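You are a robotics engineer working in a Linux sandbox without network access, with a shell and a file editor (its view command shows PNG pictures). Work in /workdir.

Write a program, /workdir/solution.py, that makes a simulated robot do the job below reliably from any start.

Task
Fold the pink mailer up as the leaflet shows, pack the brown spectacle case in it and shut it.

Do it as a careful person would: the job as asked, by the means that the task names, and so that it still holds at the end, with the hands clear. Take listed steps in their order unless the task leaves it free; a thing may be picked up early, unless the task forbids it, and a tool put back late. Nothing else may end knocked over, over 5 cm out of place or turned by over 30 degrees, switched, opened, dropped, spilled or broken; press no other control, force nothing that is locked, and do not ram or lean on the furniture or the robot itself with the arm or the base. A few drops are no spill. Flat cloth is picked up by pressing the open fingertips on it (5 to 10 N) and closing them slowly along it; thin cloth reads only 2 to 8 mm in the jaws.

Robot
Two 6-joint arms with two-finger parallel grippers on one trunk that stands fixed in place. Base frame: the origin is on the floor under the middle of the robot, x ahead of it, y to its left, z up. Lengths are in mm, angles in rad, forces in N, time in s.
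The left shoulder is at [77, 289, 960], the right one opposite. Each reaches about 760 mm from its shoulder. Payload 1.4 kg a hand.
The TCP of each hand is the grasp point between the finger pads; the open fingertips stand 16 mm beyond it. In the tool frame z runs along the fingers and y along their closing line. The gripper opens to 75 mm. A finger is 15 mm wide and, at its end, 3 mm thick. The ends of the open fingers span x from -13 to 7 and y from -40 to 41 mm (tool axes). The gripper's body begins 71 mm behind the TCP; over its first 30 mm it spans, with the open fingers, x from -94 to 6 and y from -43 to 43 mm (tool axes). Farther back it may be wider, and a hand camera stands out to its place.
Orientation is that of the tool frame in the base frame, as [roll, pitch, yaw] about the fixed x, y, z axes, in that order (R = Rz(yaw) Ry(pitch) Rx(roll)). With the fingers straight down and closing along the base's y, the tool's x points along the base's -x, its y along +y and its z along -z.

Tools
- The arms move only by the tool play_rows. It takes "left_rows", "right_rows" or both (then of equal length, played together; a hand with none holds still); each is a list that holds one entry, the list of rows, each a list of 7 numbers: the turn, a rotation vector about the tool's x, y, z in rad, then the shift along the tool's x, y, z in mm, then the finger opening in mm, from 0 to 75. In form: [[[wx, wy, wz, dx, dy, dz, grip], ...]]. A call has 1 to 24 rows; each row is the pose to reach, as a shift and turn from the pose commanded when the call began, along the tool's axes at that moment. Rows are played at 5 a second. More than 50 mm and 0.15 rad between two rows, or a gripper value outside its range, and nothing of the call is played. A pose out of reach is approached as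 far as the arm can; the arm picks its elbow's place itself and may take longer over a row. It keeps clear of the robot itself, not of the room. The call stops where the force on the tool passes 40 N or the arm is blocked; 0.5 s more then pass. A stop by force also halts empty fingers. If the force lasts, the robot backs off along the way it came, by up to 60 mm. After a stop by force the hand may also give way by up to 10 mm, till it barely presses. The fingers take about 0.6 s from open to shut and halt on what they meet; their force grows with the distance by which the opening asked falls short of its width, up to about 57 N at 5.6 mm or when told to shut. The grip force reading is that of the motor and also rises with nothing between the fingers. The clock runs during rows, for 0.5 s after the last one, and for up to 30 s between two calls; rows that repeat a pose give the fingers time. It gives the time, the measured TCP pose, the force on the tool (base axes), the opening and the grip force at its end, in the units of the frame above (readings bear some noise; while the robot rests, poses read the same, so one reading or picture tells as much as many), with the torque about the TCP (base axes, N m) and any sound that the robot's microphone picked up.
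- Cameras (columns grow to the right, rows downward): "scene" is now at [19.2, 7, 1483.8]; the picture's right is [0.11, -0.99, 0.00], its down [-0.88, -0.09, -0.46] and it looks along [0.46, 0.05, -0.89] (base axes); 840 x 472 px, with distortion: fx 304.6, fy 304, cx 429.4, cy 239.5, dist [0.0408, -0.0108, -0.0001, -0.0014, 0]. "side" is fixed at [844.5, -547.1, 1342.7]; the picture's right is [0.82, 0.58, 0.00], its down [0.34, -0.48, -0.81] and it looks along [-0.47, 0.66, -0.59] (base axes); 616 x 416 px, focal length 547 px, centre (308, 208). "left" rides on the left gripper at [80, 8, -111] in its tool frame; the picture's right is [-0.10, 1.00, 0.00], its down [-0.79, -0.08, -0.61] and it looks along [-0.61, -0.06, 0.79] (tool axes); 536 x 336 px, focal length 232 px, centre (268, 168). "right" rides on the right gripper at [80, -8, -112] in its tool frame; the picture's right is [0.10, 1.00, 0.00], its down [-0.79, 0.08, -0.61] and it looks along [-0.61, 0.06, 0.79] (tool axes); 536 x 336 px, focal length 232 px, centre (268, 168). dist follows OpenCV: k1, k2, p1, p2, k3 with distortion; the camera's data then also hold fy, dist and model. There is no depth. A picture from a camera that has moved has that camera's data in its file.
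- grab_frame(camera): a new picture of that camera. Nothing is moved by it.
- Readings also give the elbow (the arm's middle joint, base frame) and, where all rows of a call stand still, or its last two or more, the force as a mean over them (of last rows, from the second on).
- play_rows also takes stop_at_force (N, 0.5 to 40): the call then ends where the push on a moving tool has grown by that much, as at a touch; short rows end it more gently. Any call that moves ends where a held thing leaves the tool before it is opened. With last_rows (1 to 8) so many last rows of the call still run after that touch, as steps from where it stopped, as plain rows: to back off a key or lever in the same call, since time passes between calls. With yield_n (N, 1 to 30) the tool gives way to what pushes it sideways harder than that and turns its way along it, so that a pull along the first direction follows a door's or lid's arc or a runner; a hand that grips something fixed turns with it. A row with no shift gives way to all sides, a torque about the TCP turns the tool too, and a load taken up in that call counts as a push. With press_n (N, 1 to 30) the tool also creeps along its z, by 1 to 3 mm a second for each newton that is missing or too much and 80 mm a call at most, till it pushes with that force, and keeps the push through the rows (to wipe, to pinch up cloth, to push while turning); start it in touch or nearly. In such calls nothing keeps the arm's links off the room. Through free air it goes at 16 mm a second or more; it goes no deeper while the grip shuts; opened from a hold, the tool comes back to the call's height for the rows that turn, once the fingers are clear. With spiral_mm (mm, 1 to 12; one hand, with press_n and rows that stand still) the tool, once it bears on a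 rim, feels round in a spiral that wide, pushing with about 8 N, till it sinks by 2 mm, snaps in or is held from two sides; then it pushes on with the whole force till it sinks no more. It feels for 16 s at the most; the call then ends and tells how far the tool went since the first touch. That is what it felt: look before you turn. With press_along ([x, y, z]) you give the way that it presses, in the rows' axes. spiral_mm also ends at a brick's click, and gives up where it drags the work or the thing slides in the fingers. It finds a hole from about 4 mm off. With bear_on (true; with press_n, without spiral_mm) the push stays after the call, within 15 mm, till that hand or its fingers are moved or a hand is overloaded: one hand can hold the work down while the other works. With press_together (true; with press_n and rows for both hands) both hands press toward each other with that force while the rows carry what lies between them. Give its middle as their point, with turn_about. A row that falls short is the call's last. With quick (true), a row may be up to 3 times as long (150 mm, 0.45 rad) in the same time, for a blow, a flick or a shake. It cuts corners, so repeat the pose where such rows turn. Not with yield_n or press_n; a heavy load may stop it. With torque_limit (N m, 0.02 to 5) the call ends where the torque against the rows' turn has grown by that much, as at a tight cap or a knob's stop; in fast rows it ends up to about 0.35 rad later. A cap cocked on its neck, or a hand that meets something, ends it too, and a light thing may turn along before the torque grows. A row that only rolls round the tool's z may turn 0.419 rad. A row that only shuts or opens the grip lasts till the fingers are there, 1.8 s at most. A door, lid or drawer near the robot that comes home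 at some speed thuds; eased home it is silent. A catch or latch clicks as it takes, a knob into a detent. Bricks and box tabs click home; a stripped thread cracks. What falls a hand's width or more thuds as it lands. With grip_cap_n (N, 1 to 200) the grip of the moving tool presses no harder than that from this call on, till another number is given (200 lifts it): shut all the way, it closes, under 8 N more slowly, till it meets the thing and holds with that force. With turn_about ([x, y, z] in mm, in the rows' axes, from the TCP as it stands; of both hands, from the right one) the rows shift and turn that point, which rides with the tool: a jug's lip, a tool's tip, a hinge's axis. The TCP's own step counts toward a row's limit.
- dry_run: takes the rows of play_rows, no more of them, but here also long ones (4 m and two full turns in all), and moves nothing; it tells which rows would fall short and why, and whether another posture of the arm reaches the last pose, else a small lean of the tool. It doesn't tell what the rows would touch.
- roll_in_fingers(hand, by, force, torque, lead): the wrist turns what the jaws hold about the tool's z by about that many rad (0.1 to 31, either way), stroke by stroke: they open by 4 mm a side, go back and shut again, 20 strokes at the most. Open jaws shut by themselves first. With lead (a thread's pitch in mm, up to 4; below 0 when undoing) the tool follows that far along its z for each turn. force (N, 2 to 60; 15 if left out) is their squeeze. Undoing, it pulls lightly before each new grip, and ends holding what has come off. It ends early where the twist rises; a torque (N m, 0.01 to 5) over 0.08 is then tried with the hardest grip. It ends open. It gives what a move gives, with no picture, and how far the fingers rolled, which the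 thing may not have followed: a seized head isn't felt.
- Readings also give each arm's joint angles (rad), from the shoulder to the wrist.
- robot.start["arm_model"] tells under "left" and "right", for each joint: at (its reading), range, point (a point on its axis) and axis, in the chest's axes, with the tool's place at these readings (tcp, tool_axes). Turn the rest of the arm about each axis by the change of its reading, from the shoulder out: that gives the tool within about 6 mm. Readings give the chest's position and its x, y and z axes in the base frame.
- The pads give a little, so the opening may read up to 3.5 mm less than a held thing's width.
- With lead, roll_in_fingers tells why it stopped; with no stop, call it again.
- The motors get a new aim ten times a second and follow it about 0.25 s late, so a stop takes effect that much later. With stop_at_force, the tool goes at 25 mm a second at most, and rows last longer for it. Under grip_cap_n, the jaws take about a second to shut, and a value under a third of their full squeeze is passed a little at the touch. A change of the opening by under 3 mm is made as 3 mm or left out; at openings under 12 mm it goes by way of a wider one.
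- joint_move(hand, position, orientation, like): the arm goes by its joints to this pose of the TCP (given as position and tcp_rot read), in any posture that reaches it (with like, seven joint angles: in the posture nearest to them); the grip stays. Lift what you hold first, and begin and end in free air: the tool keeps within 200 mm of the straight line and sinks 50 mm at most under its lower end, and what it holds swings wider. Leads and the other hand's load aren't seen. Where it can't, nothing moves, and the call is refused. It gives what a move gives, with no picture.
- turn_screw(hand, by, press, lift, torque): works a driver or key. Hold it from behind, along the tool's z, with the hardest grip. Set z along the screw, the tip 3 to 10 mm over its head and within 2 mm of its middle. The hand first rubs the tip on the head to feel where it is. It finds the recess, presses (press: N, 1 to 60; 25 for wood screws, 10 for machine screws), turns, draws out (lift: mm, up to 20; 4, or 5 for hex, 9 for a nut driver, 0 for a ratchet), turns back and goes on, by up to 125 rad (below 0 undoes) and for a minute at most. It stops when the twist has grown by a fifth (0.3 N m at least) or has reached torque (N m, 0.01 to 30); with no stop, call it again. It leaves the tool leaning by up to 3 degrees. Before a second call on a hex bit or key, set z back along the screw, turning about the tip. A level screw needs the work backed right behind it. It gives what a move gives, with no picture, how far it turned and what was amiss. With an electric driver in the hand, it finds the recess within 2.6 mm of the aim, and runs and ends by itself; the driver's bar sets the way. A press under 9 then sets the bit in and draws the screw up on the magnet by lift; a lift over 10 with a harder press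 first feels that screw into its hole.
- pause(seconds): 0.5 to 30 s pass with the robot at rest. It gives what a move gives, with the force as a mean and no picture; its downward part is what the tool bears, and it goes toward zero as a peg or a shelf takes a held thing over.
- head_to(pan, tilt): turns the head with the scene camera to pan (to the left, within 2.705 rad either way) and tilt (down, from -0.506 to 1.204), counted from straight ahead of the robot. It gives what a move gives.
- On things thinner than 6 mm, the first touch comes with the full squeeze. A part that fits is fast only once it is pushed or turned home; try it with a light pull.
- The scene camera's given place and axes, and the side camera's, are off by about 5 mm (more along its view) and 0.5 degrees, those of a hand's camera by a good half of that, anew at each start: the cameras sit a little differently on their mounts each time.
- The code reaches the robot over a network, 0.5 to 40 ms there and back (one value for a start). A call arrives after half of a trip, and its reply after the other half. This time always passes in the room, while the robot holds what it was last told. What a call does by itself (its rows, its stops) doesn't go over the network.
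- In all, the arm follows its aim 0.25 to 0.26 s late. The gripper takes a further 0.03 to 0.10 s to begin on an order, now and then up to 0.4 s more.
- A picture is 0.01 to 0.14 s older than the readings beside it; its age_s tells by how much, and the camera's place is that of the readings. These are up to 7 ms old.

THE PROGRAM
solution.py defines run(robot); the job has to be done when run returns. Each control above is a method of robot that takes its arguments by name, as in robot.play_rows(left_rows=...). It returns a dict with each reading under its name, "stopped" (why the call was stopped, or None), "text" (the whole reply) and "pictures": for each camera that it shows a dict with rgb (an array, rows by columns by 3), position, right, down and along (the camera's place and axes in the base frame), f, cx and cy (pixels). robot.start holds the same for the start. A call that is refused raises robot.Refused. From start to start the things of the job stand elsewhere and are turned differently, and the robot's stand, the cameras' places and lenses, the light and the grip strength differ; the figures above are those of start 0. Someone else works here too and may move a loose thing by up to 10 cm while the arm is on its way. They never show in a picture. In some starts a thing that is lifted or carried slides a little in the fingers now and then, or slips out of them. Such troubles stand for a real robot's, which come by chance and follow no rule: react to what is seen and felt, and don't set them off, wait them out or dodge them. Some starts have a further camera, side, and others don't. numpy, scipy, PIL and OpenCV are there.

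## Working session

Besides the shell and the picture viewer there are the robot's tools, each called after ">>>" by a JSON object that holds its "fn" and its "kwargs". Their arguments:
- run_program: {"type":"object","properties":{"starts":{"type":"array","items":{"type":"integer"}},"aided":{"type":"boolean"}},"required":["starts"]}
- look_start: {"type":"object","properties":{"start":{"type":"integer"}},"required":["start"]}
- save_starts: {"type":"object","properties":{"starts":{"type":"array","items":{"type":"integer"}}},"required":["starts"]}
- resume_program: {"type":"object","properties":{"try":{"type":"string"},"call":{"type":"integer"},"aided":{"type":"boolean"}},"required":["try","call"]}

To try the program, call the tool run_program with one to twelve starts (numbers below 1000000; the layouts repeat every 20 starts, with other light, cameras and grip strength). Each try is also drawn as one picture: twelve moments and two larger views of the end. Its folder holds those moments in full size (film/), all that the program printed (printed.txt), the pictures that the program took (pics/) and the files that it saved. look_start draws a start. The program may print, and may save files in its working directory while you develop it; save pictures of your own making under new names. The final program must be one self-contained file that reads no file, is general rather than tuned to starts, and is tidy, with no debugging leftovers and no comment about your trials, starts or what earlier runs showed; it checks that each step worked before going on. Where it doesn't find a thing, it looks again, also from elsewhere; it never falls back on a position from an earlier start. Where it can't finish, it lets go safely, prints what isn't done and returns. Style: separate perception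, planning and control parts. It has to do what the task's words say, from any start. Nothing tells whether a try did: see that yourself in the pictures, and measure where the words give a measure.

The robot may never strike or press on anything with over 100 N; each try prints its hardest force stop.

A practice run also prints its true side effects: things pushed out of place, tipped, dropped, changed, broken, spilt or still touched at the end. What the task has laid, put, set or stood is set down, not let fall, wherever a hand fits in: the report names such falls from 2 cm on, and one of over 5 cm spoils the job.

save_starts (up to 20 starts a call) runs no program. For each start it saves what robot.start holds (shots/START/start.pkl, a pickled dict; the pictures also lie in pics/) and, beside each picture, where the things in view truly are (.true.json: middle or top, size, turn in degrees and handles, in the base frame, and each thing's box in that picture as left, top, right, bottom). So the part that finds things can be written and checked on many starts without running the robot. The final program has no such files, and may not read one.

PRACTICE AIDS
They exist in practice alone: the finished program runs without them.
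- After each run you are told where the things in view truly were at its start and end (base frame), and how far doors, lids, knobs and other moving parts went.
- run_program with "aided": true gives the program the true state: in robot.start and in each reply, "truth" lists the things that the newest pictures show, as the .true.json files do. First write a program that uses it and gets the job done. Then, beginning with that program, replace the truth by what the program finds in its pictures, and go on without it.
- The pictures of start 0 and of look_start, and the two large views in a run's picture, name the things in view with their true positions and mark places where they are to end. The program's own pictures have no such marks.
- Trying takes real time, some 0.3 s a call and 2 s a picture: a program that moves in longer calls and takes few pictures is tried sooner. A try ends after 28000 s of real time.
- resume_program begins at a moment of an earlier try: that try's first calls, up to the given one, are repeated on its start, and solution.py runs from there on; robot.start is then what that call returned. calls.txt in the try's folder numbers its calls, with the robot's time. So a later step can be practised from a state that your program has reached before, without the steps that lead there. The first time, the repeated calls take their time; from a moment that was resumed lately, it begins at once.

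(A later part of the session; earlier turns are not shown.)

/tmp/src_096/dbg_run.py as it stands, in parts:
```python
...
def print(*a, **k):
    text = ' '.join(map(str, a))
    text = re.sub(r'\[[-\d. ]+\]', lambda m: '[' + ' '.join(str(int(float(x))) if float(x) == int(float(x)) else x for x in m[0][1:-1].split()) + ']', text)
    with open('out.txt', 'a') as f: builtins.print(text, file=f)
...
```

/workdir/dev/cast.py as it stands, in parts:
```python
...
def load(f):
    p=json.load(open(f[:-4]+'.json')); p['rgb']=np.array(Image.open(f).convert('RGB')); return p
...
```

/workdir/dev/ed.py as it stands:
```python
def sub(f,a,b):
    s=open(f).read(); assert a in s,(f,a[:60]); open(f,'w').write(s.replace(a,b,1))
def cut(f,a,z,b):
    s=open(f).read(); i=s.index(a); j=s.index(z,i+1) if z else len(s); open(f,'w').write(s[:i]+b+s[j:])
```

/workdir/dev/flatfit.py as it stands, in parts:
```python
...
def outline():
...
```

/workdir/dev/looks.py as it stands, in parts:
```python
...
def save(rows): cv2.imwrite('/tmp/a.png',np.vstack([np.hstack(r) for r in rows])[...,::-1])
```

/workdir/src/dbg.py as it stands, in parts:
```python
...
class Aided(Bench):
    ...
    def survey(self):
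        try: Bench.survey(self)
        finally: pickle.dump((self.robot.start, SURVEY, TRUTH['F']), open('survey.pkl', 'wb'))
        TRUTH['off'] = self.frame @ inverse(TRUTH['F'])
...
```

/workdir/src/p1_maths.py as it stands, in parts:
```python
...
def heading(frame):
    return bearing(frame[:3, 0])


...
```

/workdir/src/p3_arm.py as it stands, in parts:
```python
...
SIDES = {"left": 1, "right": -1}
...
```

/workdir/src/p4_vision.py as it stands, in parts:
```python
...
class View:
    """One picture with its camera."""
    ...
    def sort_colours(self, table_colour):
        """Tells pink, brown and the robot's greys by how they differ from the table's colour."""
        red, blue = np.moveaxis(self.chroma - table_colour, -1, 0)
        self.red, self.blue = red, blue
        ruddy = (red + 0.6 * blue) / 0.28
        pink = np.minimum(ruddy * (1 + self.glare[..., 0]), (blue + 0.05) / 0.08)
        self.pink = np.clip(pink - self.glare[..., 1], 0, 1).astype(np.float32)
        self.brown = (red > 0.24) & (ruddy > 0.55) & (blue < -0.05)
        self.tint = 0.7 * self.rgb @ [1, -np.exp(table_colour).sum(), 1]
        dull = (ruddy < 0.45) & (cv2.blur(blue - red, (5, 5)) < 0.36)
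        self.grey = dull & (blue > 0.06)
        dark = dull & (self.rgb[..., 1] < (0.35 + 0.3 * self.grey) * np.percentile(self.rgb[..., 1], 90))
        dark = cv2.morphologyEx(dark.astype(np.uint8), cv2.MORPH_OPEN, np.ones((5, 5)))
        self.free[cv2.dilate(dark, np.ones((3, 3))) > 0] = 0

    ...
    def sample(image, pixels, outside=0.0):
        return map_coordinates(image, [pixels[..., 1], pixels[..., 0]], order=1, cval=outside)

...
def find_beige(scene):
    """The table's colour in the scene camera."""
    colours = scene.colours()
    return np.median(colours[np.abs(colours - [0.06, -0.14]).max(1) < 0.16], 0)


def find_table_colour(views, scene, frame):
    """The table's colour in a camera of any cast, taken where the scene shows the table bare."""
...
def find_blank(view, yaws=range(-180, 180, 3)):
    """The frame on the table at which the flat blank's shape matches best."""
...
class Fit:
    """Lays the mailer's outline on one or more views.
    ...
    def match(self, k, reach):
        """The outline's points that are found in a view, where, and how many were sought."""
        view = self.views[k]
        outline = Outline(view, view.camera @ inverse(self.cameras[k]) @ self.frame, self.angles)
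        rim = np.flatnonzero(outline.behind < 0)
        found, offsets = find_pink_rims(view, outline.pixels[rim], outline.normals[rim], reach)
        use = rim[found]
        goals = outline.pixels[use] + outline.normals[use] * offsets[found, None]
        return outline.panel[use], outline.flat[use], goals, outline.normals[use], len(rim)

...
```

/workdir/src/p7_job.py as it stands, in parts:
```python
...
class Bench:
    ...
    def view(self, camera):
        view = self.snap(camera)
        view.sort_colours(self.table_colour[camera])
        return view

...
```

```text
truly, at the end (base frame, mm): pink mailer middle [428.0, 111.0, 741.0], turned -80.0 degrees; brown spectacle case middle [433.0, 109.0, 759.0], turned -80.0 degrees; pink mailer inside top [432.0, 112.0, 743.0], turned -80.0 degrees; pink mailer left wall top middle [411.0, 205.0, 792.0], turned to 92.9 degrees (shut 90.0, open 0.0); pink mailer left front ear middle [379.0, 199.0, 766.0], turned to 89.5 degrees (shut 90.0, open 0.0); pink mailer left outer wall middle [410.0, 208.0, 767.0], turned to 89.5 degrees (shut 90.0, open 0.0); pink mailer left inner wall middle [412.0, 201.0, 767.0], turned to 86.4 degrees (shut 90.0, open 0.0); pink mailer left lid wing middle [413.0, 194.0, 772.0], turned to 97.7 degrees (shut 90.0, open 0.0); pink mailer left back ear middle [442.0, 210.0, 765.0], turned to 89.5 degrees (shut 90.0, open 0.0); pink mailer lid middle [428.0, 111.0, 790.0], turned to 91.1 degrees (shut 90.0, open 0.0); pink mailer front wall middle [372.0, 101.0, 767.0], turned to 89.1 degrees (shut 90.0, open 0.0); pink mailer tuck flap middle [375.0, 102.0, 766.0], turned to 88.4 degrees (shut 90.0, open 0.0); pink mailer back wall middle [483.0, 121.0, 767.0], turned to 91.3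 degrees (shut 90.0, open 0.0); leaflet middle [625.0, 530.0, 873.0], turned -35.0 degrees; pink mailer right wall top middle [444.0, 17.0, 793.0], turned to 82.9 degrees (shut 90.0, open 0.0); pink mailer right lid wing middle [442.0, 28.0, 772.0], turned to 97.7 degrees (shut 90.0, open 0.0)
truly, parts that move: pink mailer left outer wall turns from 90 (shut) to 0 (open) degrees: -0 at the start, -3.2 to 90.5 on the way, 89.5 at the end; pink mailer left wall top turns from 90 (shut) to 0 (open) degrees: 0 at the start, 0 to 107.1 on the way, 92.9 at the end; pink mailer left inner wall turns from 90 (shut) to 0 (open) degrees: 0 at the start, -5.8 to 106.9 on the way, 86.4 at the end; pink mailer left back ear turns from 90 (shut) to 0 (open) degrees: 0 at the start, -21.3 to 160 on the way, 89.5 at the end; pink mailer left front ear turns from 90 (shut) to 0 (open) degrees: -0 at the start, -76.5 to 168.4 on the way, 89.5 at the end; pink mailer back wall turns from 90 (shut) to 0 (open) degrees: -0 at the start, -0.2 to 144.4 on the way, 91.3 at the end; pink mailer front wall turns from 90 (shut) to 0 (open) degrees: 0 at the start, -0.2 to 160.4 on the way, 89.1 at the end; pink mailer left lid wing turns from 90 (shut) to 0 (open) degrees: 0 at the start, 0 to 172 on the way, 97.7 at the end

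start 1013: the program ran to its end; ended at 1254 s after 722 calls; force stops 1, the hardest at 40 N; side effects: none; picture: runs/138_start1013/film.png
truly, at the start (base frame, mm): pink mailer middle [273.0, 143.0, 741.0], turned -55.0 degrees; brown spectacle case middle [574.0, -26.0, 756.0], turned -160.0 degrees; pink mailer inside top [276.0, 145.0, 743.0], turned -55.0 degrees; pink mailer back wall middle [340.0, 190.0, 741.0], turned to -0.0 degrees (shut 90.0, open 0.0); pink mailer left back ear middle [269.0, 287.0, 741.0], turned to 0.0 degrees (shut 90.0, open 0.0); pink mailer lid middle [405.0, 237.0, 741.0], turned to -0.0 degrees (shut 90.0, open 0.0); pink mailer left lid wing middle [345.0, 324.0, 741.0], turned to 0.0 degrees (shut 90.0, open 0.0); pink mailer left outer wall middle [201.0, 244.0, 741.0], turned to -0.0 degrees (shut 90.0, open 0.0); pink mailer left wall top middle [184.0, 267.0, 741.0], turned to 0.0 degrees (shut 90.0, open 0.0); pink mailer tuck flap middle [468.0, 281.0, 741.0], turned to -0.0 degrees (shut 90.0, open 0.0); pink mailer right back ear middle [408.0, 92.0, 741.0], turned to 0.0 degrees (shut 90.0, open 0.0); pink mailer right lid wing middle [468.0, 152.0, 741.0], turned to 0.0 degrees (shut 90.0, open 0.0); pink mailer left inner wall middle [168.0, 290.0, 741.0], turned to 0.0 degrees (shut 90.0, open 0.0); pink mailer front wall middle [206.0, 95.0, 741.0], turned to 0.0 degrees (shut 90.0, open 0.0); pink mailer right outer wall middle [345.0, 42.0, 741.0], turned to -0.0 degrees (shut 90.0, open 0.0); pink mailer left front ear middle [138.0, 193.0, 741.0], turned to -0.0 degrees (shut 90.0, open 0.0)
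truly, at the end (base frame, mm): pink mailer middle [379.0, -12.0, 741.0], turned -88.0 degrees; brown spectacle case middle [384.0, -13.0, 759.0], turned -89.0 degrees; pink mailer inside top [383.0, -12.0, 743.0], turned -88.0 degrees; pink mailer left wall top middle [376.0, 83.0, 793.0], turned to 85.2 degrees (shut 90.0, open 0.0); pink mailer right wall top middle [382.0, -107.0, 793.0], turned to 85.2 degrees (shut 90.0, open 0.0); pink mailer right front ear middle [350.0, -108.0, 766.0], turned to 89.5 degrees (shut 90.0, open 0.0); pink mailer left front ear middle [344.0, 82.0, 766.0], turned to 89.5 degrees (shut 90.0, open 0.0); pink mailer left outer wall middle [376.0, 87.0, 767.0], turned to 89.5 degrees (shut 90.0, open 0.0); leaflet middle [607.0, 365.0, 873.0], turned -53.0 degrees; pink mailer right outer wall middle [382.0, -110.0, 767.0], turned to 89.5 degrees (shut 90.0, open 0.0); pink mailer left inner wall middle [376.0, 79.0, 768.0], turned to 94.0 degrees (shut 90.0, open 0.0); pink mailer right inner wall middle [382.0, -104.0, 768.0], turned to 94.8 degrees (shut 90.0, open 0.0); pink mailer left lid wing middle [376.0, 73.0, 772.0], turned to 96.7 degrees (shut 90.0, open 0.0); pink mailer right lid wing middle [382.0, -97.0, 772.0], turned to 96.8 degrees (shut 90.0, open 0.0); pink mailer left back ear middle [407.0, 84.0, 765.0], turned to 89.5 degrees (shut 90.0, open 0.0); pink mailer right back ear middle [414.0, -106.0, 765.0], turned to 89.5 degrees (shut 90.0, open 0.0)
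truly, parts that move: pink mailer back wall turns from 90 (shut) to 0 (open) degrees: -0 at the start, -0.2 to 144.4 on the way, 91.3 at the end; pink mailer left back ear turns from 90 (shut) to 0 (open) degrees: 0 at the start, -21.9 to 154.8 on the way, 89.5 at the end; pink mailer lid turns from 90 (shut) to 0 (open) degrees: -0 at the start, -3.5 to 91.1 on the way, 91.1 at the end; pink mailer left lid wing turns from 90 (shut) to 0 (open) degrees: 0 at the start, -1 to 172 on the way, 96.7 at the end; pink mailer left outer wall turns from 90 (shut) to 0 (open) degrees: -0 at the start, -6.9 to 90.5 on the way, 89.5 at the end; pink mailer left wall top turns from 90 (shut) to 0 (open) degrees: 0 at the start, -0.5 to 98.4 on the way, 85.2 at the end; pink mailer tuck flap turns from 90 (shut) to 0 (open) degrees: -0 at the start, -0 to 134.7 on the way, 88.4 at the end; pink mailer right back ear turns from 90 (shut) to 0 (open) degrees: 0 at the start, -7.5 to 151.9 on the way, 89.5 at the end

start 2076: the program ran to its end; ended at 1181 s after 676 calls; force stops 0; side effects: none; picture: runs/138_start2076/film.png
truly, at the start (base frame, mm): pink mailer middle [252.0, 124.0, 741.0], turned -47.0 degrees; brown spectacle case middle [535.0, 34.0, 756.0], turned -141.0 degrees; pink mailer inside top [255.0, 127.0, 743.0], turned -47.0 degrees; pink mailer back wall middle [312.0, 180.0, 741.0], turned to -0.0 degrees (shut 90.0, open 0.0); pink mailer lid middle [371.0, 235.0, 741.0], turned to -0.0 degrees (shut 90.0, open 0.0); pink mailer left lid wing middle [300.0, 313.0, 741.0], turned to 0.0 degrees (shut 90.0, open 0.0); pink mailer left back ear middle [230.0, 267.0, 741.0], turned to 0.0 degrees (shut 90.0, open 0.0);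 pink mailer tuck flap middle [427.0, 287.0, 741.0], turned to -0.0 degrees (shut 90.0, open 0.0); pink mailer right lid wing middle [444.0, 159.0, 741.0], turned to 0.0 degrees (shut 90.0, open 0.0); pink mailer left outer wall middle [167.0, 215.0, 741.0], turned to -0.0 degrees (shut 90.0, open 0.0); pink mailer right back ear middle [392.0, 92.0, 741.0], turned to 0.0 degrees (shut 90.0, open 0.0); pink mailer left wall top middle [148.0, 236.0, 741.0], turned to 0.0 degrees (shut 90.0, open 0.0); pink mailer left inner wall middle [129.0, 257.0, 741.0], turned to 0.0 degrees (shut 90.0, open 0.0); pink mailer right outer wall middle [336.0, 34.0, 741.0], turned to -0.0 degrees (shut 90.0, open 0.0); pink mailer front wall middle [192.0, 69.0, 741.0], turned to 0.0 degrees (shut 90.0, open 0.0); pink mailer left front ear middle [111.0, 157.0, 741.0], turned to -0.0 degrees (shut 90.0, open 0.0)
truly, at the end (base frame, mm): pink mailer middle [394.0, 5.0, 741.0], turned -89.0 degrees; brown spectacle case middle [400.0, 4.0, 759.0], turned -89.0 degrees; pink mailer inside top [398.0, 5.0, 743.0], turned -89.0 degrees; leaflet middle [576.0, 379.0, 873.0], turned -47.0 degrees; pink mailer left wall top middle [393.0, 100.0, 793.0], turned to 89.1 degrees (shut 90.0, open 0.0); pink mailer right wall top middle [396.0, -90.0, 793.0], turned to 86.4 degrees (shut 90.0, open 0.0); pink mailer left front ear middle [360.0, 100.0, 766.0], turned to 89.5 degrees (shut 90.0, open 0.0); pink mailer right front ear middle [364.0, -91.0, 766.0], turned to 89.5 degrees (shut 90.0, open 0.0); pink mailer left outer wall middle [393.0, 104.0, 767.0], turned to 89.4 degrees (shut 90.0, open 0.0); pink mailer right outer wall middle [396.0, -93.0, 767.0], turned to 89.5 degrees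 (shut 90.0, open 0.0); pink mailer left inner wall middle [393.0, 96.0, 768.0], turned to 90.1 degrees (shut 90.0, open 0.0); pink mailer right inner wall middle [396.0, -87.0, 768.0], turned to 93.7 degrees (shut 90.0, open 0.0); pink mailer left lid wing middle [392.0, 90.0, 772.0], turned to 97.5 degrees (shut 90.0, open 0.0); pink mailer right lid wing middle [395.0, -80.0, 772.0], turned to 97.4 degrees (shut 90.0, open 0.0); pink mailer left back ear middle [424.0, 101.0, 765.0], turned to 89.5 degrees (shut 90.0, open 0.0); pink mailer right back ear middle [427.0, -89.0, 765.0], turned to 89.5 degrees (shut 90.0, open 0.0)
truly, parts that move: pink mailer back wall turns from 90 (shut) to 0 (open) degrees: -0 at the start, -0.1 to 143.8 on the way, 91.3 at the end; pink mailer lid turns from 90 (shut) to 0 (open) degrees: -0 at the start, -4.8 to 91.1 on the way, 91.1 at the end; pink mailer left lid wing turns from 90 (shut) to 0 (open) degrees: 0 at the start, -0.8 to 172 on the way, 97.5 at the end; pink mailer left back ear turns from 90 (shut) to 0 (open) degrees: 0 at the start, -20.2 to 158.9 on the way, 89.5 at the end; pink mailer tuck flap turns from 90 (shut) to 0 (open) degrees: -0 at the start, -0 to 131.9 on the way, 88.4 at the end; pink mailer right lid wing turns from 90 (shut) to 0 (open) degrees: 0 at the start, 0 to 172 on the way, 97.4 at the end; pink mailer left outer wall turns from 90 (shut) to 0 (open) degrees: -0 at the start, -2.7 to 90.5 on the way, 89.4 at the end; pink mailer right back ear turns from 90 (shut) to 0 (open) degrees: 0 at the start, -6.7 to 155.2 on the way, 89.5 at the end

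start 2037: the program ran to its end; ended at 1118 s after 649 calls; force stops 0; side effects: none; picture: runs/138_start2037/film.png
truly, at the start (base frame, mm): pink mailer middle [371.0, 5.0, 741.0], turned -69.0 degrees; brown spectacle case middle [553.0, -136.0, 756.0], turned 60.0 degrees; pink mailer inside top [375.0, 7.0, 743.0], turned -69.0 degrees; pink mailer left front ear middle [253.0, 88.0, 741.0], turned to -0.0 degrees (shut 90.0, open 0.0); pink mailer left outer wall middle [327.0, 121.0, 741.0], turned to -0.0 degrees (shut 90.0, open 0.0); pink mailer left wall top middle [317.0, 148.0, 741.0], turned to 0.0 degrees (shut 90.0, open 0.0); pink mailer left inner wall middle [306.0, 174.0, 741.0], turned to 0.0 degrees (shut 90.0, open 0.0); pink mailer front wall middle [295.0, -24.0, 741.0], turned to 0.0 degrees (shut 90.0, open 0.0); pink mailer left back ear middle [404.0, 146.0, 741.0], turned to 0.0 degrees (shut 90.0, open 0.0); pink mailer back wall middle [448.0, 35.0, 741.0], turned to -0.0 degrees (shut 90.0, open 0.0); pink mailer right front ear middle [339.0, -135.0, 741.0], turned to -0.0 degrees (shut 90.0, open 0.0); pink mailer left lid wing middle [487.0, 162.0, 741.0], turned to 0.0 degrees (shut 90.0, open 0.0); pink mailer right outer wall middle [416.0, -110.0, 741.0], turned to -0.0 degrees (shut 90.0, open 0.0); pink mailer lid middle [523.0, 64.0, 741.0], turned to -0.0 degrees (shut 90.0, open 0.0); pink mailer right wall top middle [426.0, -137.0, 741.0], turned to 0.0 degrees (shut 90.0, open 0.0); pink mailer right back ear middle [489.0, -77.0, 741.0], turned to 0.0 degrees (shut 90.0, open 0.0)
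truly, at the end (base frame, mm): pink mailer middle [402.0, 16.0, 741.0], turned -87.0 degrees; brown spectacle case middle [406.0, 17.0, 759.0], turned 94.0 degrees; pink mailer inside top [406.0, 16.0, 743.0], turned -87.0 degrees; pink mailer left wall top middle [397.0, 111.0, 793.0], turned to 88.9 degrees (shut 90.0, open 0.0); pink mailer left front ear middle [365.0, 109.0, 766.0], turned to 89.5 degrees (shut 90.0, open 0.0); pink mailer right wall top middle [407.0, -79.0, 793.0], turned to 86.2 degrees (shut 90.0, open 0.0); pink mailer right front ear middle [375.0, -81.0, 766.0], turned to 89.5 degrees (shut 90.0, open 0.0); pink mailer left outer wall middle [397.0, 114.0, 767.0], turned to 89.4 degrees (shut 90.0, open 0.0); pink mailer left inner wall middle [397.0, 107.0, 768.0], turned to 90.3 degrees (shut 90.0, open 0.0); pink mailer right outer wall middle [408.0, -82.0, 767.0], turned to 89.5 degrees (shut 90.0, open 0.0); pink mailer left lid wing middle [397.0, 100.0, 772.0], turned to 98.1 degrees (shut 90.0, open 0.0); pink mailer right inner wall middle [407.0, -75.0, 768.0], turned to 93.0 degrees (shut 90.0, open 0.0); pink mailer right lid wing middle [406.0, -68.0, 772.0], turned to 97.3 degrees (shut 90.0, open 0.0); pink mailer left back ear middle [428.0, 113.0, 765.0], turned to 89.5 degrees (shut 90.0, open 0.0); pink mailer right back ear middle [439.0, -77.0, 765.0], turned to 89.5 degrees (shut 90.0, open 0.0); leaflet middle [637.0, 326.0, 873.0], turned -38.0 degrees
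truly, parts that move: pink mailer left front ear turns from 90 (shut) to 0 (open) degrees: -0 at the start, -74.8 to 172 on the way, 89.5 at the end; pink mailer left outer wall turns from 90 (shut) to 0 (open) degrees: -0 at the start, -3.3 to 90.5 on the way, 89.4 at the end; pink mailer left wall top turns from 90 (shut) to 0 (open) degrees: 0 at the start, -0.3 to 99.2 on the way, 88.9 at the end; pink mailer left inner wall turns from 90 (shut) to 0 (open) degrees: 0 at the start, -0.1 to 109.7 on the way, 90.3 at the end; pink mailer front wall turns from 90 (shut) to 0 (open) degrees: 0 at the start, 0 to 159.9 on the way, 89.1 at the end; pink mailer left back ear turns from 90 (shut) to 0 (open) degrees: 0 at the start, -21 to 155.3 on the way, 89.5 at the end; pink mailer back wall turns from 90 (shut) to 0 (open) degrees: -0 at the start, -0.2 to 144.2 on the way, 91.3 at the end; pink mailer right front ear turns from 90 (shut) to 0 (open) degrees: -0 at the start, -74.8 to 155.6 on the way, 89.5 at the end

start 24: the program ran to its end; ended at 265 s after 157 calls; force stops 0; side effects: none; picture: runs/138_start24/film.png
truly, at the start (base frame, mm): pink mailer middle [247.0, 118.0, 741.0], turned -42.0 degrees; brown spectacle case middle [552.0, -35.0, 756.0], turned -73.0 degrees; pink mailer inside top [250.0, 121.0, 743.0], turned -42.0 degrees; pink mailer left lid wing middle [279.0, 311.0, 741.0], turned to 0.0 degrees (shut 90.0, open 0.0); pink mailer lid middle [356.0, 239.0, 741.0], turned to -0.0 degrees (shut 90.0, open 0.0); pink mailer back wall middle [302.0, 179.0, 741.0], turned to -0.0 degrees (shut 90.0, open 0.0); pink mailer left back ear middle [213.0, 258.0, 741.0], turned to 0.0 degrees (shut 90.0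, open 0.0); pink mailer tuck flap middle [408.0, 295.0, 741.0], turned to -0.0 degrees (shut 90.0, open 0.0); pink mailer left outer wall middle [155.0, 202.0, 741.0], turned to -0.0 degrees (shut 90.0, open 0.0); pink mailer left wall top middle [134.0, 221.0, 741.0], turned to 0.0 degrees (shut 90.0, open 0.0); pink mailer right lid wing middle [435.0, 169.0, 741.0], turned to 0.0 degrees (shut 90.0, open 0.0); pink mailer left inner wall middle [113.0, 240.0, 741.0], turned to 0.0 degrees (shut 90.0, open 0.0); pink mailer right back ear middle [390.0, 98.0, 741.0], turned to 0.0 degrees (shut 90.0, open 0.0); leaflet middle [518.0, 439.0, 873.0], turned -47.0 degrees; pink mailer front wall middle [192.0, 58.0, 741.0], turned to 0.0 degrees (shut 90.0, open 0.0); pink mailer right outer wall middle [339.0, 35.0, 741.0], turned to -0.0 degrees (shut 90.0, open 0.0)
truly, at the end (base frame, mm): pink mailer middle [247.0, 118.0, 741.0], turned -42.0 degrees; brown spectacle case middle [552.0, -35.0, 756.0], turned -73.0 degrees; pink mailer inside top [250.0, 121.0, 743.0], turned -42.0 degrees; pink mailer left lid wing middle [279.0, 311.0, 741.0], turned to 0.0 degrees (shut 90.0, open 0.0); pink mailer left back ear middle [213.0, 258.0, 741.0], turned to 0.0 degrees (shut 90.0, open 0.0); pink mailer tuck flap middle [408.0, 295.0, 741.0], turned to -0.0 degrees (shut 90.0, open 0.0); pink mailer lid middle [356.0, 239.0, 741.0], turned to -0.0 degrees (shut 90.0, open 0.0); leaflet middle [518.0, 439.0, 873.0], turned -47.0 degrees; pink mailer back wall middle [302.0, 179.0, 741.0], turned to -0.0 degrees (shut 90.0, open 0.0); pink mailer left wall top middle [134.0, 221.0, 741.0], turned to 0.0 degrees (shut 90.0, open 0.0); pink mailer left inner wall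 middle [113.0, 240.0, 741.0], turned to 0.0 degrees (shut 90.0, open 0.0); pink mailer left outer wall middle [155.0, 202.0, 741.0], turned to -0.0 degrees (shut 90.0, open 0.0); pink mailer right lid wing middle [435.0, 169.0, 741.0], turned to 0.0 degrees (shut 90.0, open 0.0); pink mailer right back ear middle [390.0, 98.0, 741.0], turned to 0.0 degrees (shut 90.0, open 0.0); pink mailer front wall middle [192.0, 58.0, 741.0], turned to 0.0 degrees (shut 90.0, open 0.0); pink mailer right outer wall middle [339.0, 35.0, 741.0], turned to -0.0 degrees (shut 90.0, open 0.0)
truly, parts that move: pink mailer left lid wing turns from 90 (shut) to 0 (open) degrees: 0 at the start, 0 to 0 on the way, 0 at the end; pink mailer lid turns from 90 (shut) to 0 (open) degrees: -0 at the start, -0 to -0 on the way, -0 at the end; pink mailer back wall turns from 90 (shut) to 0 (open) degrees: -0 at the start, -0 to -0 on the way, -0 at the end; pink mailer left back ear turns from 90 (shut) to 0 (open) degrees: 0 at the start, 0 to 0 on the way, 0 at the end; pink mailer tuck flap turns from 90 (shut) to 0 (open) degrees: -0 at the start, -0 to -0 on the way, -0 at the end; pink mailer left outer wall turns from 90 (shut) to 0 (open) degrees: -0 at the start, -0 to -0 on the way, -0 at the end; pink mailer left wall top turns from 90 (shut) to 0 (open) degrees: 0 at the start, 0 to 0 on the way, 0 at the end; pink mailer right lid wing turns from 90 (shut) to 0 (open) degrees: 0 at the start, 0 to 0 on the way, 0 at the end
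```

```bash
cd /workdir; ./odd 138 | grep -v packed | cut -c1-125
```

```text
=== 138_start1001
 calibrated [8, 8] 0.61
1@62 481,85,-68 [0 0 0]
13@353 square walls 1 413,88,-70 [1 -1 -7] front=82 back=79
14@371 square walls 2 407,87,-69 [1 0 -6]
15@389 square walls 3 403,86,-69 [1 -1 -4]
=== 138_start1009
 calibrated [7, 7] 0.89
1@61 377,251,-15 [0 2 -2]
=== 138_start1013
 calibrated [7, 7] 0.96
1@63 277,150,-53 [0 1 0]
4@117 lift side flap left 1 426,-16,-70 [0 0 0] LI=14
6@151 lift side flap left 2 424,-9,-70 [0 -1 0] LI=32
 !! t520 ['stopped in row 17 (left hand): the force on the tool passed its limit at 40 N (the readings are from after the sto
 fold_ears: stopped in row 17 (left hand): the force on the tool passed its limit at 40 N (the readings are from after the st
12@287 fold ears left 1 422,-20,-70 [0 -1 0] back=72 LBE=81
13@310 fold ears left 2 421,-21,-70 [0 1 -1] front=76 LFE=81
21@559 centre case 1 422,-30,-71 [0 0 0]
=== 138_start2002
 calibrated [5, 7] 0.73
1@63 291,101,-10 [0 1 0] ERR LI+11
4@117 lift side flap left 1 424,-15,-67 [0 -1 0] LI=16
6@150 lift side flap left 2 422,-10,-68 [0 -2 0] LI=28
=== 138_start2026
 calibrated [8, 7] 0.79
1@75 384,157,-52 [0 1 0]
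=== 138_start2036
 calibrated [6, 6] 0.89
1@62 257,120,-48 [0 2 0] ERR LFE+131
3@85 408,14,-72 [0 0 0] 0.62
5@108 423,-15,-71 [0 1 0] 0.56
6@124 lift side flap left 1 423,-18,-71 [0 2 0] LI=14 vs[0 4 1] 0.61 ERR front+4
7@140 lift side flap left 2 424,-19,-70 [0 1 0] LI=25 0.60 ERR front+6
10@182 424,-12,-68 [0 -1 0]
=== 138_start2037
 calibrated [8, 8] 1.0
1@63 372,-6,-71 [0 0 1]
=== 138_start2072
 TROUBLE the flat mailer can't be made out
=== 138_start2076
 calibrated [8, 7] 0.8
1@62 258,122,-48 [0 2 1] ERR LO+10 LI+78 LFE+132
6@154 lift front wall 1 436,-17,-69 [2 10 14] front=23
=== 138_start24
 !! t85 ["left hand out of reach, : row 12 (row 12: the arm would meet the robot's body; short by 4.0 mm and 0.087 rad)"]
 !! t86 ["left hand out of reach, : row 1 (row 1: the arm would meet the robot's body; short by 4.0 mm and 0.087 rad)"]
 !! t88 ["left hand out of reach, : row 2 (row 2: the arm would meet the robot's body; short by 5.0 mm and 0.087 rad)"]
 !! t137 ["left hand out of reach, : row 9 (row 9: the arm would meet the robot's body; short by 4.0 mm and 0.0 rad)"]
 !! t138 ["left hand out of reach, : row 1 (row 1: the arm would meet the robot's body; short by 16.0 mm and 0.017 rad)"]
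 !! t139 ["left hand out of reach, : row 2 (row 2: the arm would meet the robot's body; short by 13.0 mm and 0.105 rad)"]
 !! t206 ["left hand out of reach, : row 9 (row 9: the arm would meet the robot's body; short by 9.0 mm and 0.017 rad)"]
 TROUBLE the flat mailer can't be made out
```

```bash
cd /workdir; python3 - <<'E'
import pickle,numpy as np
from PIL import Image
rows=[]
for s in (2072,24):
    st,S,F=pickle.load(open(f'runs/138_start{s}/survey.pkl','rb'))
    P=[x[1]['rgb'] for x in S if x[0]=='right'][:8]
    P=[(255*(p/255.)**4).astype(np.uint8) for p in P]
    rows+=[np.hstack(P[:3]),np.hstack(P[3:6])]
Image.fromarray(np.vstack(rows)).save('/tmp/a.png')
E
./step 138_start1013 'fold ears left 1' 150 | tail -12
```

```text
  .l [-128 28 18] err [0 0 0] F1+0 box [1 -1 2] LBE=44
  .l [-116 17 21] err [0 -1 1] F1+0 box [1 -1 2] LBE=64
  .l [-99 13 25] err [3 0 2] F1-1 box [1 -1 2] LBE=86 back=76
  .l [-85 14 25] err [0 1 1] F1-1 box [1 -1 2] LBE=102
  .l [-74 27 31] err [1 1 1] F2-1 box [1 -1 2] LBE=121 back=73
  .l [-62 36 31] err [3 2 2] F2-2 box [1 -1 2] LBE=142 back=72
  .l [-59 40 27] err [0 0 -1] F2-2 box [1 -1 2] LBE=150
  .l [-56 43 28] err [1 -1 0] F2-2 box [1 -1 2] LBE=155
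end     l tip [-59 41 25] err [1 -1 0] rot 0 f [-2 -1 1] w0/44N box [1 -1 2] LBE=155 back=72 LFE=-23 front=82 RFE=-23
  !! t520 ['stopped in row 17 (left hand): the force on the tool passed its limit at 40 N (the readings are from after the stop); ']
fold_ears: stopped in row 17 (left hand): the force on the tool passed its limit at 40 N (the readings are from after the stop); 
LOOK12 call 287 t528 at 422,-20,-70 moved [0 -1 0] vs [-1 0 -2] 0.85 front=82 back=72 LI=27 LFE=-23 LBE=81 RI=21 RFE=-23 RBE=-8 cpu3 ERR 
```

View /tmp/a.png

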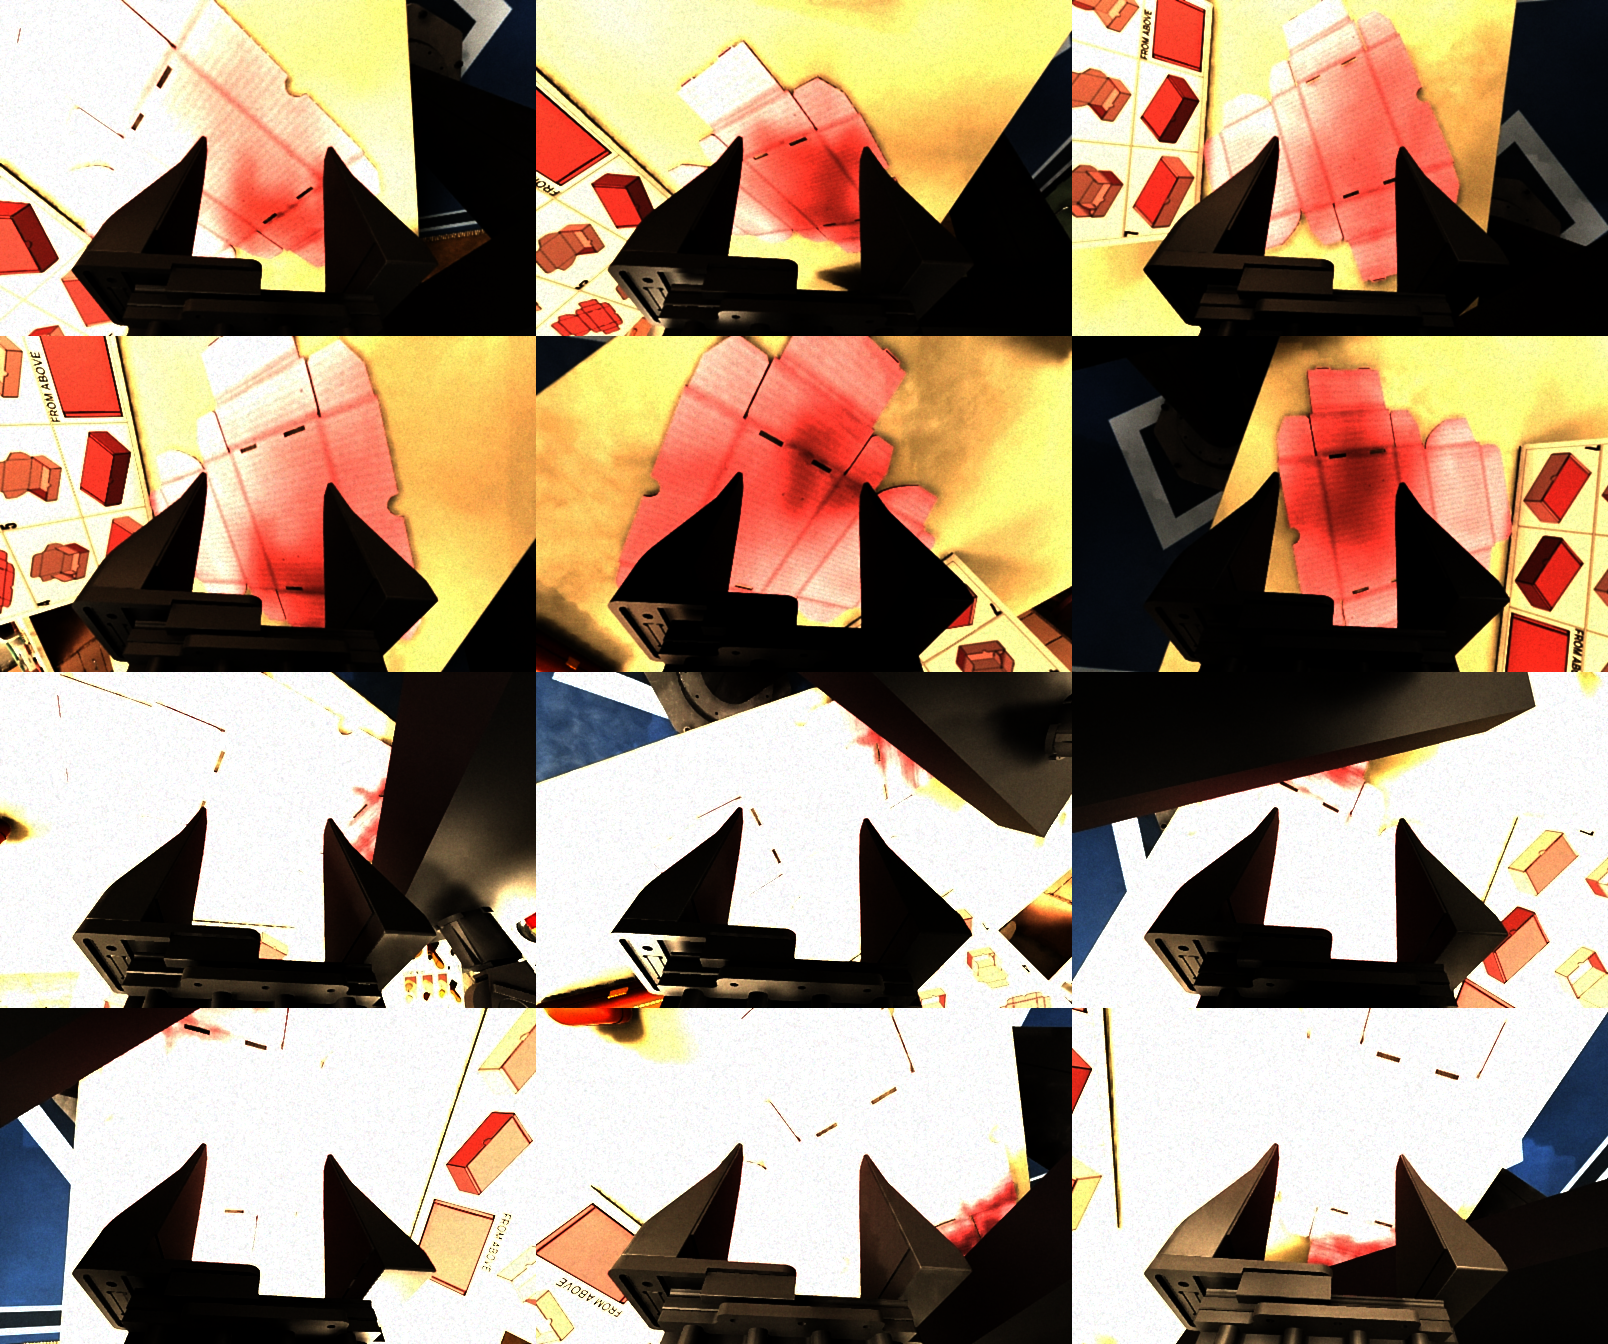

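```bash
cd /workdir; cat > dev/surv.py <<'E'
import glob,pickle,json,sys,warnings
exec(''.join(open(f).read() for f in sorted(glob.glob('/workdir/src/p[1-4]_*.py'))))
from PIL import Image
np.set_printoptions(suppress=True,linewidth=200)
def load(run):
    st,S,F=pickle.load(open(f'/workdir/runs/{run}/survey.pkl','rb'))
    def mk(x): v=View(x[1],x[2]); v.free=x[3].copy(); return v
    sc=mk(S[1]); sc.sort_colours(find_beige(sc)); fr=Fit([sc],find_blank(sc),{}, [0.01, 0.01, 4, 10, 10, 0.01]).frame
    end=next(i for i in range(2,len(S)) if S[i][0]=='scene')
    return st,sc,fr,{s:{mk(x):x[4] for x in S[2:end] if x[0]==s} for s in SIDES},F
if __name__=='__main__':
  for run in sys.argv[1:]:
    st,sc,fr,V,F=load(run); print(run,find_beige(sc).round(2))
    for s in SIDES:
        c=find_table_colour(V[s],sc,fr); sh=[]
        for v in V[s]:
            v.sort_colours(c); sh.append(Fit([v],find_blank(v,heading(fr)+np.arange(-12,13,3)),{}, [4,4,4,15,15,15],reaches=(24,16,8,4,2.5)).share)
        print(' ',s,c.round(2),np.round(sh,2))
  P=[np.dstack([v.pink*255,v.brown*255,(1-v.free)*255]).astype(np.uint8)[::2,::2] for v in V['right']]; Q=[v.picture['rgb'][::2,::2] for v in V['right']]
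  Image.fromarray(np.vstack([np.hstack(P[:6]),np.hstack(Q[:6])])).save('/tmp/a.png')
E
export OMP_NUM_THREADS=1; python3 dev/surv.py 138_start{2036,1001,2002,2026,1009,1013,2076,2037,2072}
```

```text
138_start2036 [ 0.08 -0.12]
  left [ 0.05 -0.12] [0.71 0.87 0.74 0.97 0.88 0.63 0.61 0.65]
  right [ 0.06 -0.13] [0.53 0.69 0.79 0.91 0.42 0.7  0.8  0.69]
138_start1001 [ 0.01 -0.07]
  left [ 0.03 -0.13] [0.91 0.9  0.93 0.93 0.93 0.89 0.92 0.96]
  right [ 0.   -0.08] [0.87 0.89 0.93 0.93 0.94 0.96 0.88 0.93]
138_start2002 [ 0.03 -0.12]
  left [ 0.05 -0.12] [0.54 0.88 0.72 0.75 0.57 0.85 0.87 0.41]
  right [ 0.05 -0.14] [0.54 0.69 0.84 0.74 0.73 0.9  0.85 0.92]
138_start2026 [ 0.04 -0.11]
  left [ 0.05 -0.11] [0.82 0.9  0.92 0.9  0.95 0.9  0.92 0.89]
  right [ 0.07 -0.13] [0.89 0.9  0.84 0.9  0.95 0.92 0.54 0.89]
138_start1009 [ 0.01 -0.06]
  left [ 0.05 -0.12] [0.9  0.91 0.89 0.92 0.48 0.88 0.78 0.83]
  right [ 0.04 -0.1 ] [0.61 0.93 0.87 0.96 0.96 0.78 0.9  0.92]
138_start1013 [ 0.11 -0.16]
  left [ 0.08 -0.16] [0.9  0.62 0.73 0.92 0.68 0.72 0.83 0.69]
  right [ 0.08 -0.14] [0.68 0.16 0.95 0.94 0.87 0.92 0.69 0.82]
138_start2076 [ 0.02 -0.09]
  left [ 0.04 -0.13] [0.82 0.89 0.9  0.92 0.83 0.71 0.78 0.84]
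  right [ 0.39 -0.33] [0.66 0.86 0.87 0.9  0.91 0.12 0.82 0.85]
138_start2037 [ 0.12 -0.17]
  left [ 0.07 -0.16] [0.89 0.89 0.76 0.91 0.92 0.92 0.91 0.85]
  right [ 0.13 -0.17] [0.72 0.97 0.95 0.88 0.88 0.9  0.89 0.84]
138_start2072 [ 0.06 -0.17]
  left [ 0.09 -0.19] [0.93 0.91 0.96 0.89 0.92 0.84 0.83 0.94]
  right [ 0.09 -0.15] [0.04 0.12 0.36 0.16 0.8  0.47 0.18 0.11]
```

View /tmp/a.png

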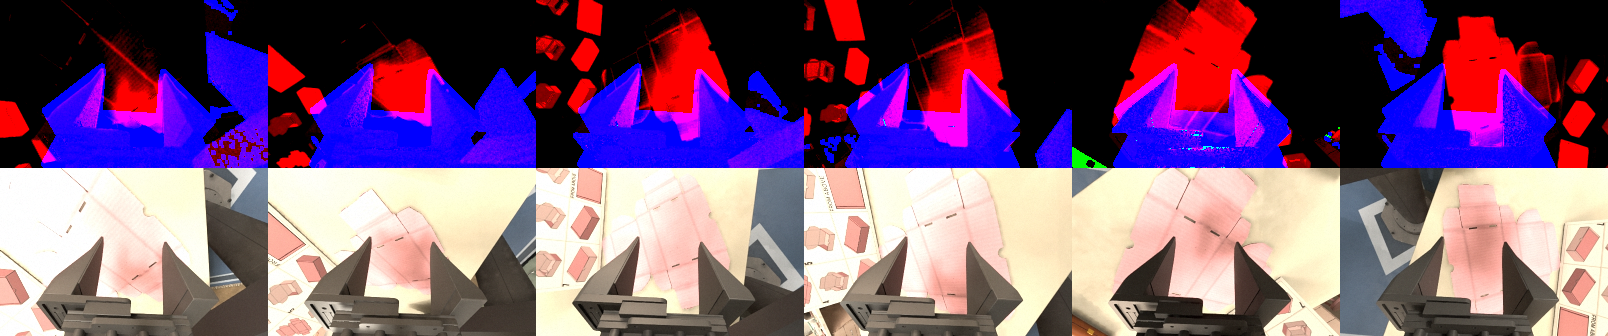

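```bash
cd /workdir/src; cat > /tmp/e.py <<'E'
exec(open('/workdir/dev/ed.py').read())
sub('p4_vision.py','''        pink = np.minimum(ruddy * (1 + self.glare[..., 0]), (blue + 0.05) / 0.08)
''','''        clipped = self.glare[..., 0] * np.maximum(ruddy, blue / 0.11 - ruddy)
        pink = np.minimum(ruddy + clipped, (blue + 0.05) / 0.08)
''')
sub('p4_vision.py','''        rim = np.flatnonzero(outline.behind < 0)
''','''        burnt = view.sample(view.glare[..., 1], outline.pixels - 3 * outline.normals) > 0.5
        rim = np.flatnonzero(outline.behind < 0)
''')
sub('p4_vision.py','outline.normals[use], len(rim)','outline.normals[use], (~burnt[rim]).sum()')
E
python3 /tmp/e.py; cd ..; export OMP_NUM_THREADS=1; python3 dev/surv.py 138_start{2036,1001,2002,2026,1009,1013,2076,2037,2072}; grep -n "" runs/138_start1013/calls.txt | sed -n '274,283p' | cut -c1-260; ls runs/138_start1013/film runs/138_start1013/pics | tr '\n' ' ' | cut -c1-300; cat runs/138_start1013/printed.txt
```

```text
138_start2036 [ 0.08 -0.12]
  left [ 0.05 -0.12] [0.71 0.87 0.94 0.97 0.88 0.67 0.8  0.76]
  right [ 0.06 -0.13] [0.55 0.69 0.79 0.91 0.42 0.71 0.8  0.69]
138_start1001 [ 0.01 -0.07]
  left [ 0.03 -0.13] [0.91 0.9  0.93 0.93 0.93 0.89 0.92 0.96]
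  right [ 0.   -0.08] [0.87 0.89 0.93 0.93 0.94 0.96 0.88 0.93]
138_start2002 [ 0.03 -0.12]
  left [ 0.05 -0.12] [0.69 0.88 0.95 0.86 0.77 0.85 0.94 0.98]
  right [ 0.05 -0.14] [0.54 0.69 0.84 0.74 0.73 0.9  0.85 0.92]
138_start2026 [ 0.04 -0.11]
  left [ 0.05 -0.11] [0.82 0.9  0.92 0.9  0.95 0.9  0.92 0.89]
  right [ 0.07 -0.13] [0.89 0.9  0.84 0.9  0.95 0.92 0.83 0.89]
138_start1009 [ 0.01 -0.06]
  left [ 0.05 -0.12] [0.9  0.91 0.9  0.92 1.04 0.88 0.79 0.92]
  right [ 0.04 -0.1 ] [0.91 0.93 0.87 0.96 0.96 0.93 0.91 0.92]
138_start1013 [ 0.11 -0.16]
  left [ 0.08 -0.16] [0.89 0.91 0.73 0.92 0.68 0.72 0.83 0.69]
  right [ 0.08 -0.14] [0.68 0.16 0.95 0.94 0.87 0.92 0.69 0.82]
138_start2076 [ 0.02 -0.09]
  left [ 0.04 -0.13] [0.82 0.89 0.9  0.92 0.83 0.71 0.78 0.84]
  right [ 0.39 -0.33] [0.66 0.86 0.87 0.9  0.91 0.12 0.82 0.85]
138_start2037 [ 0.12 -0.17]
  left [ 0.07 -0.16] [0.89 0.89 0.76 0.91 0.92 0.92 0.91 0.85]
  right [ 0.13 -0.17] [0.72 0.97 0.95 0.88 0.88 0.9  0.89 0.84]
138_start2072 [ 0.06 -0.17]
  left [ 0.09 -0.19] [0.93 0.91 0.96 0.89 0.92 0.84 0.83 0.94]
  right [ 0.09 -0.15] [0.04 0.72 0.98 0.36 0.9  0.94 0.81 0.75]
274:274 508.4 s play_rows
275:275 509.5 s play_rows
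276:276 510.6 s play_rows
277:277 511.5 s play_rows
278:278 512.2 s play_rows
279:279 515.8 s play_rows
280:280 519.9 s play_rows
281:281 521.9 s play_rows
282:282 522.6 s joint_move
283:283 523.3 s joint_move
runs/138_start1013/film: 00_0s.png 01_69s.png 02_130s.png 03_272s.png 04_410s.png 05_528s.png 06_676s.png 07_860s.png 08_984s.png 09_1106s.png 10_1189s.png 11_1254s.png  runs/138_start1013/pics: 000_left.json 000_left.png 000_right.json 000_right.png 000_scene.json 000_scene.png 000_side.json 000_si
```

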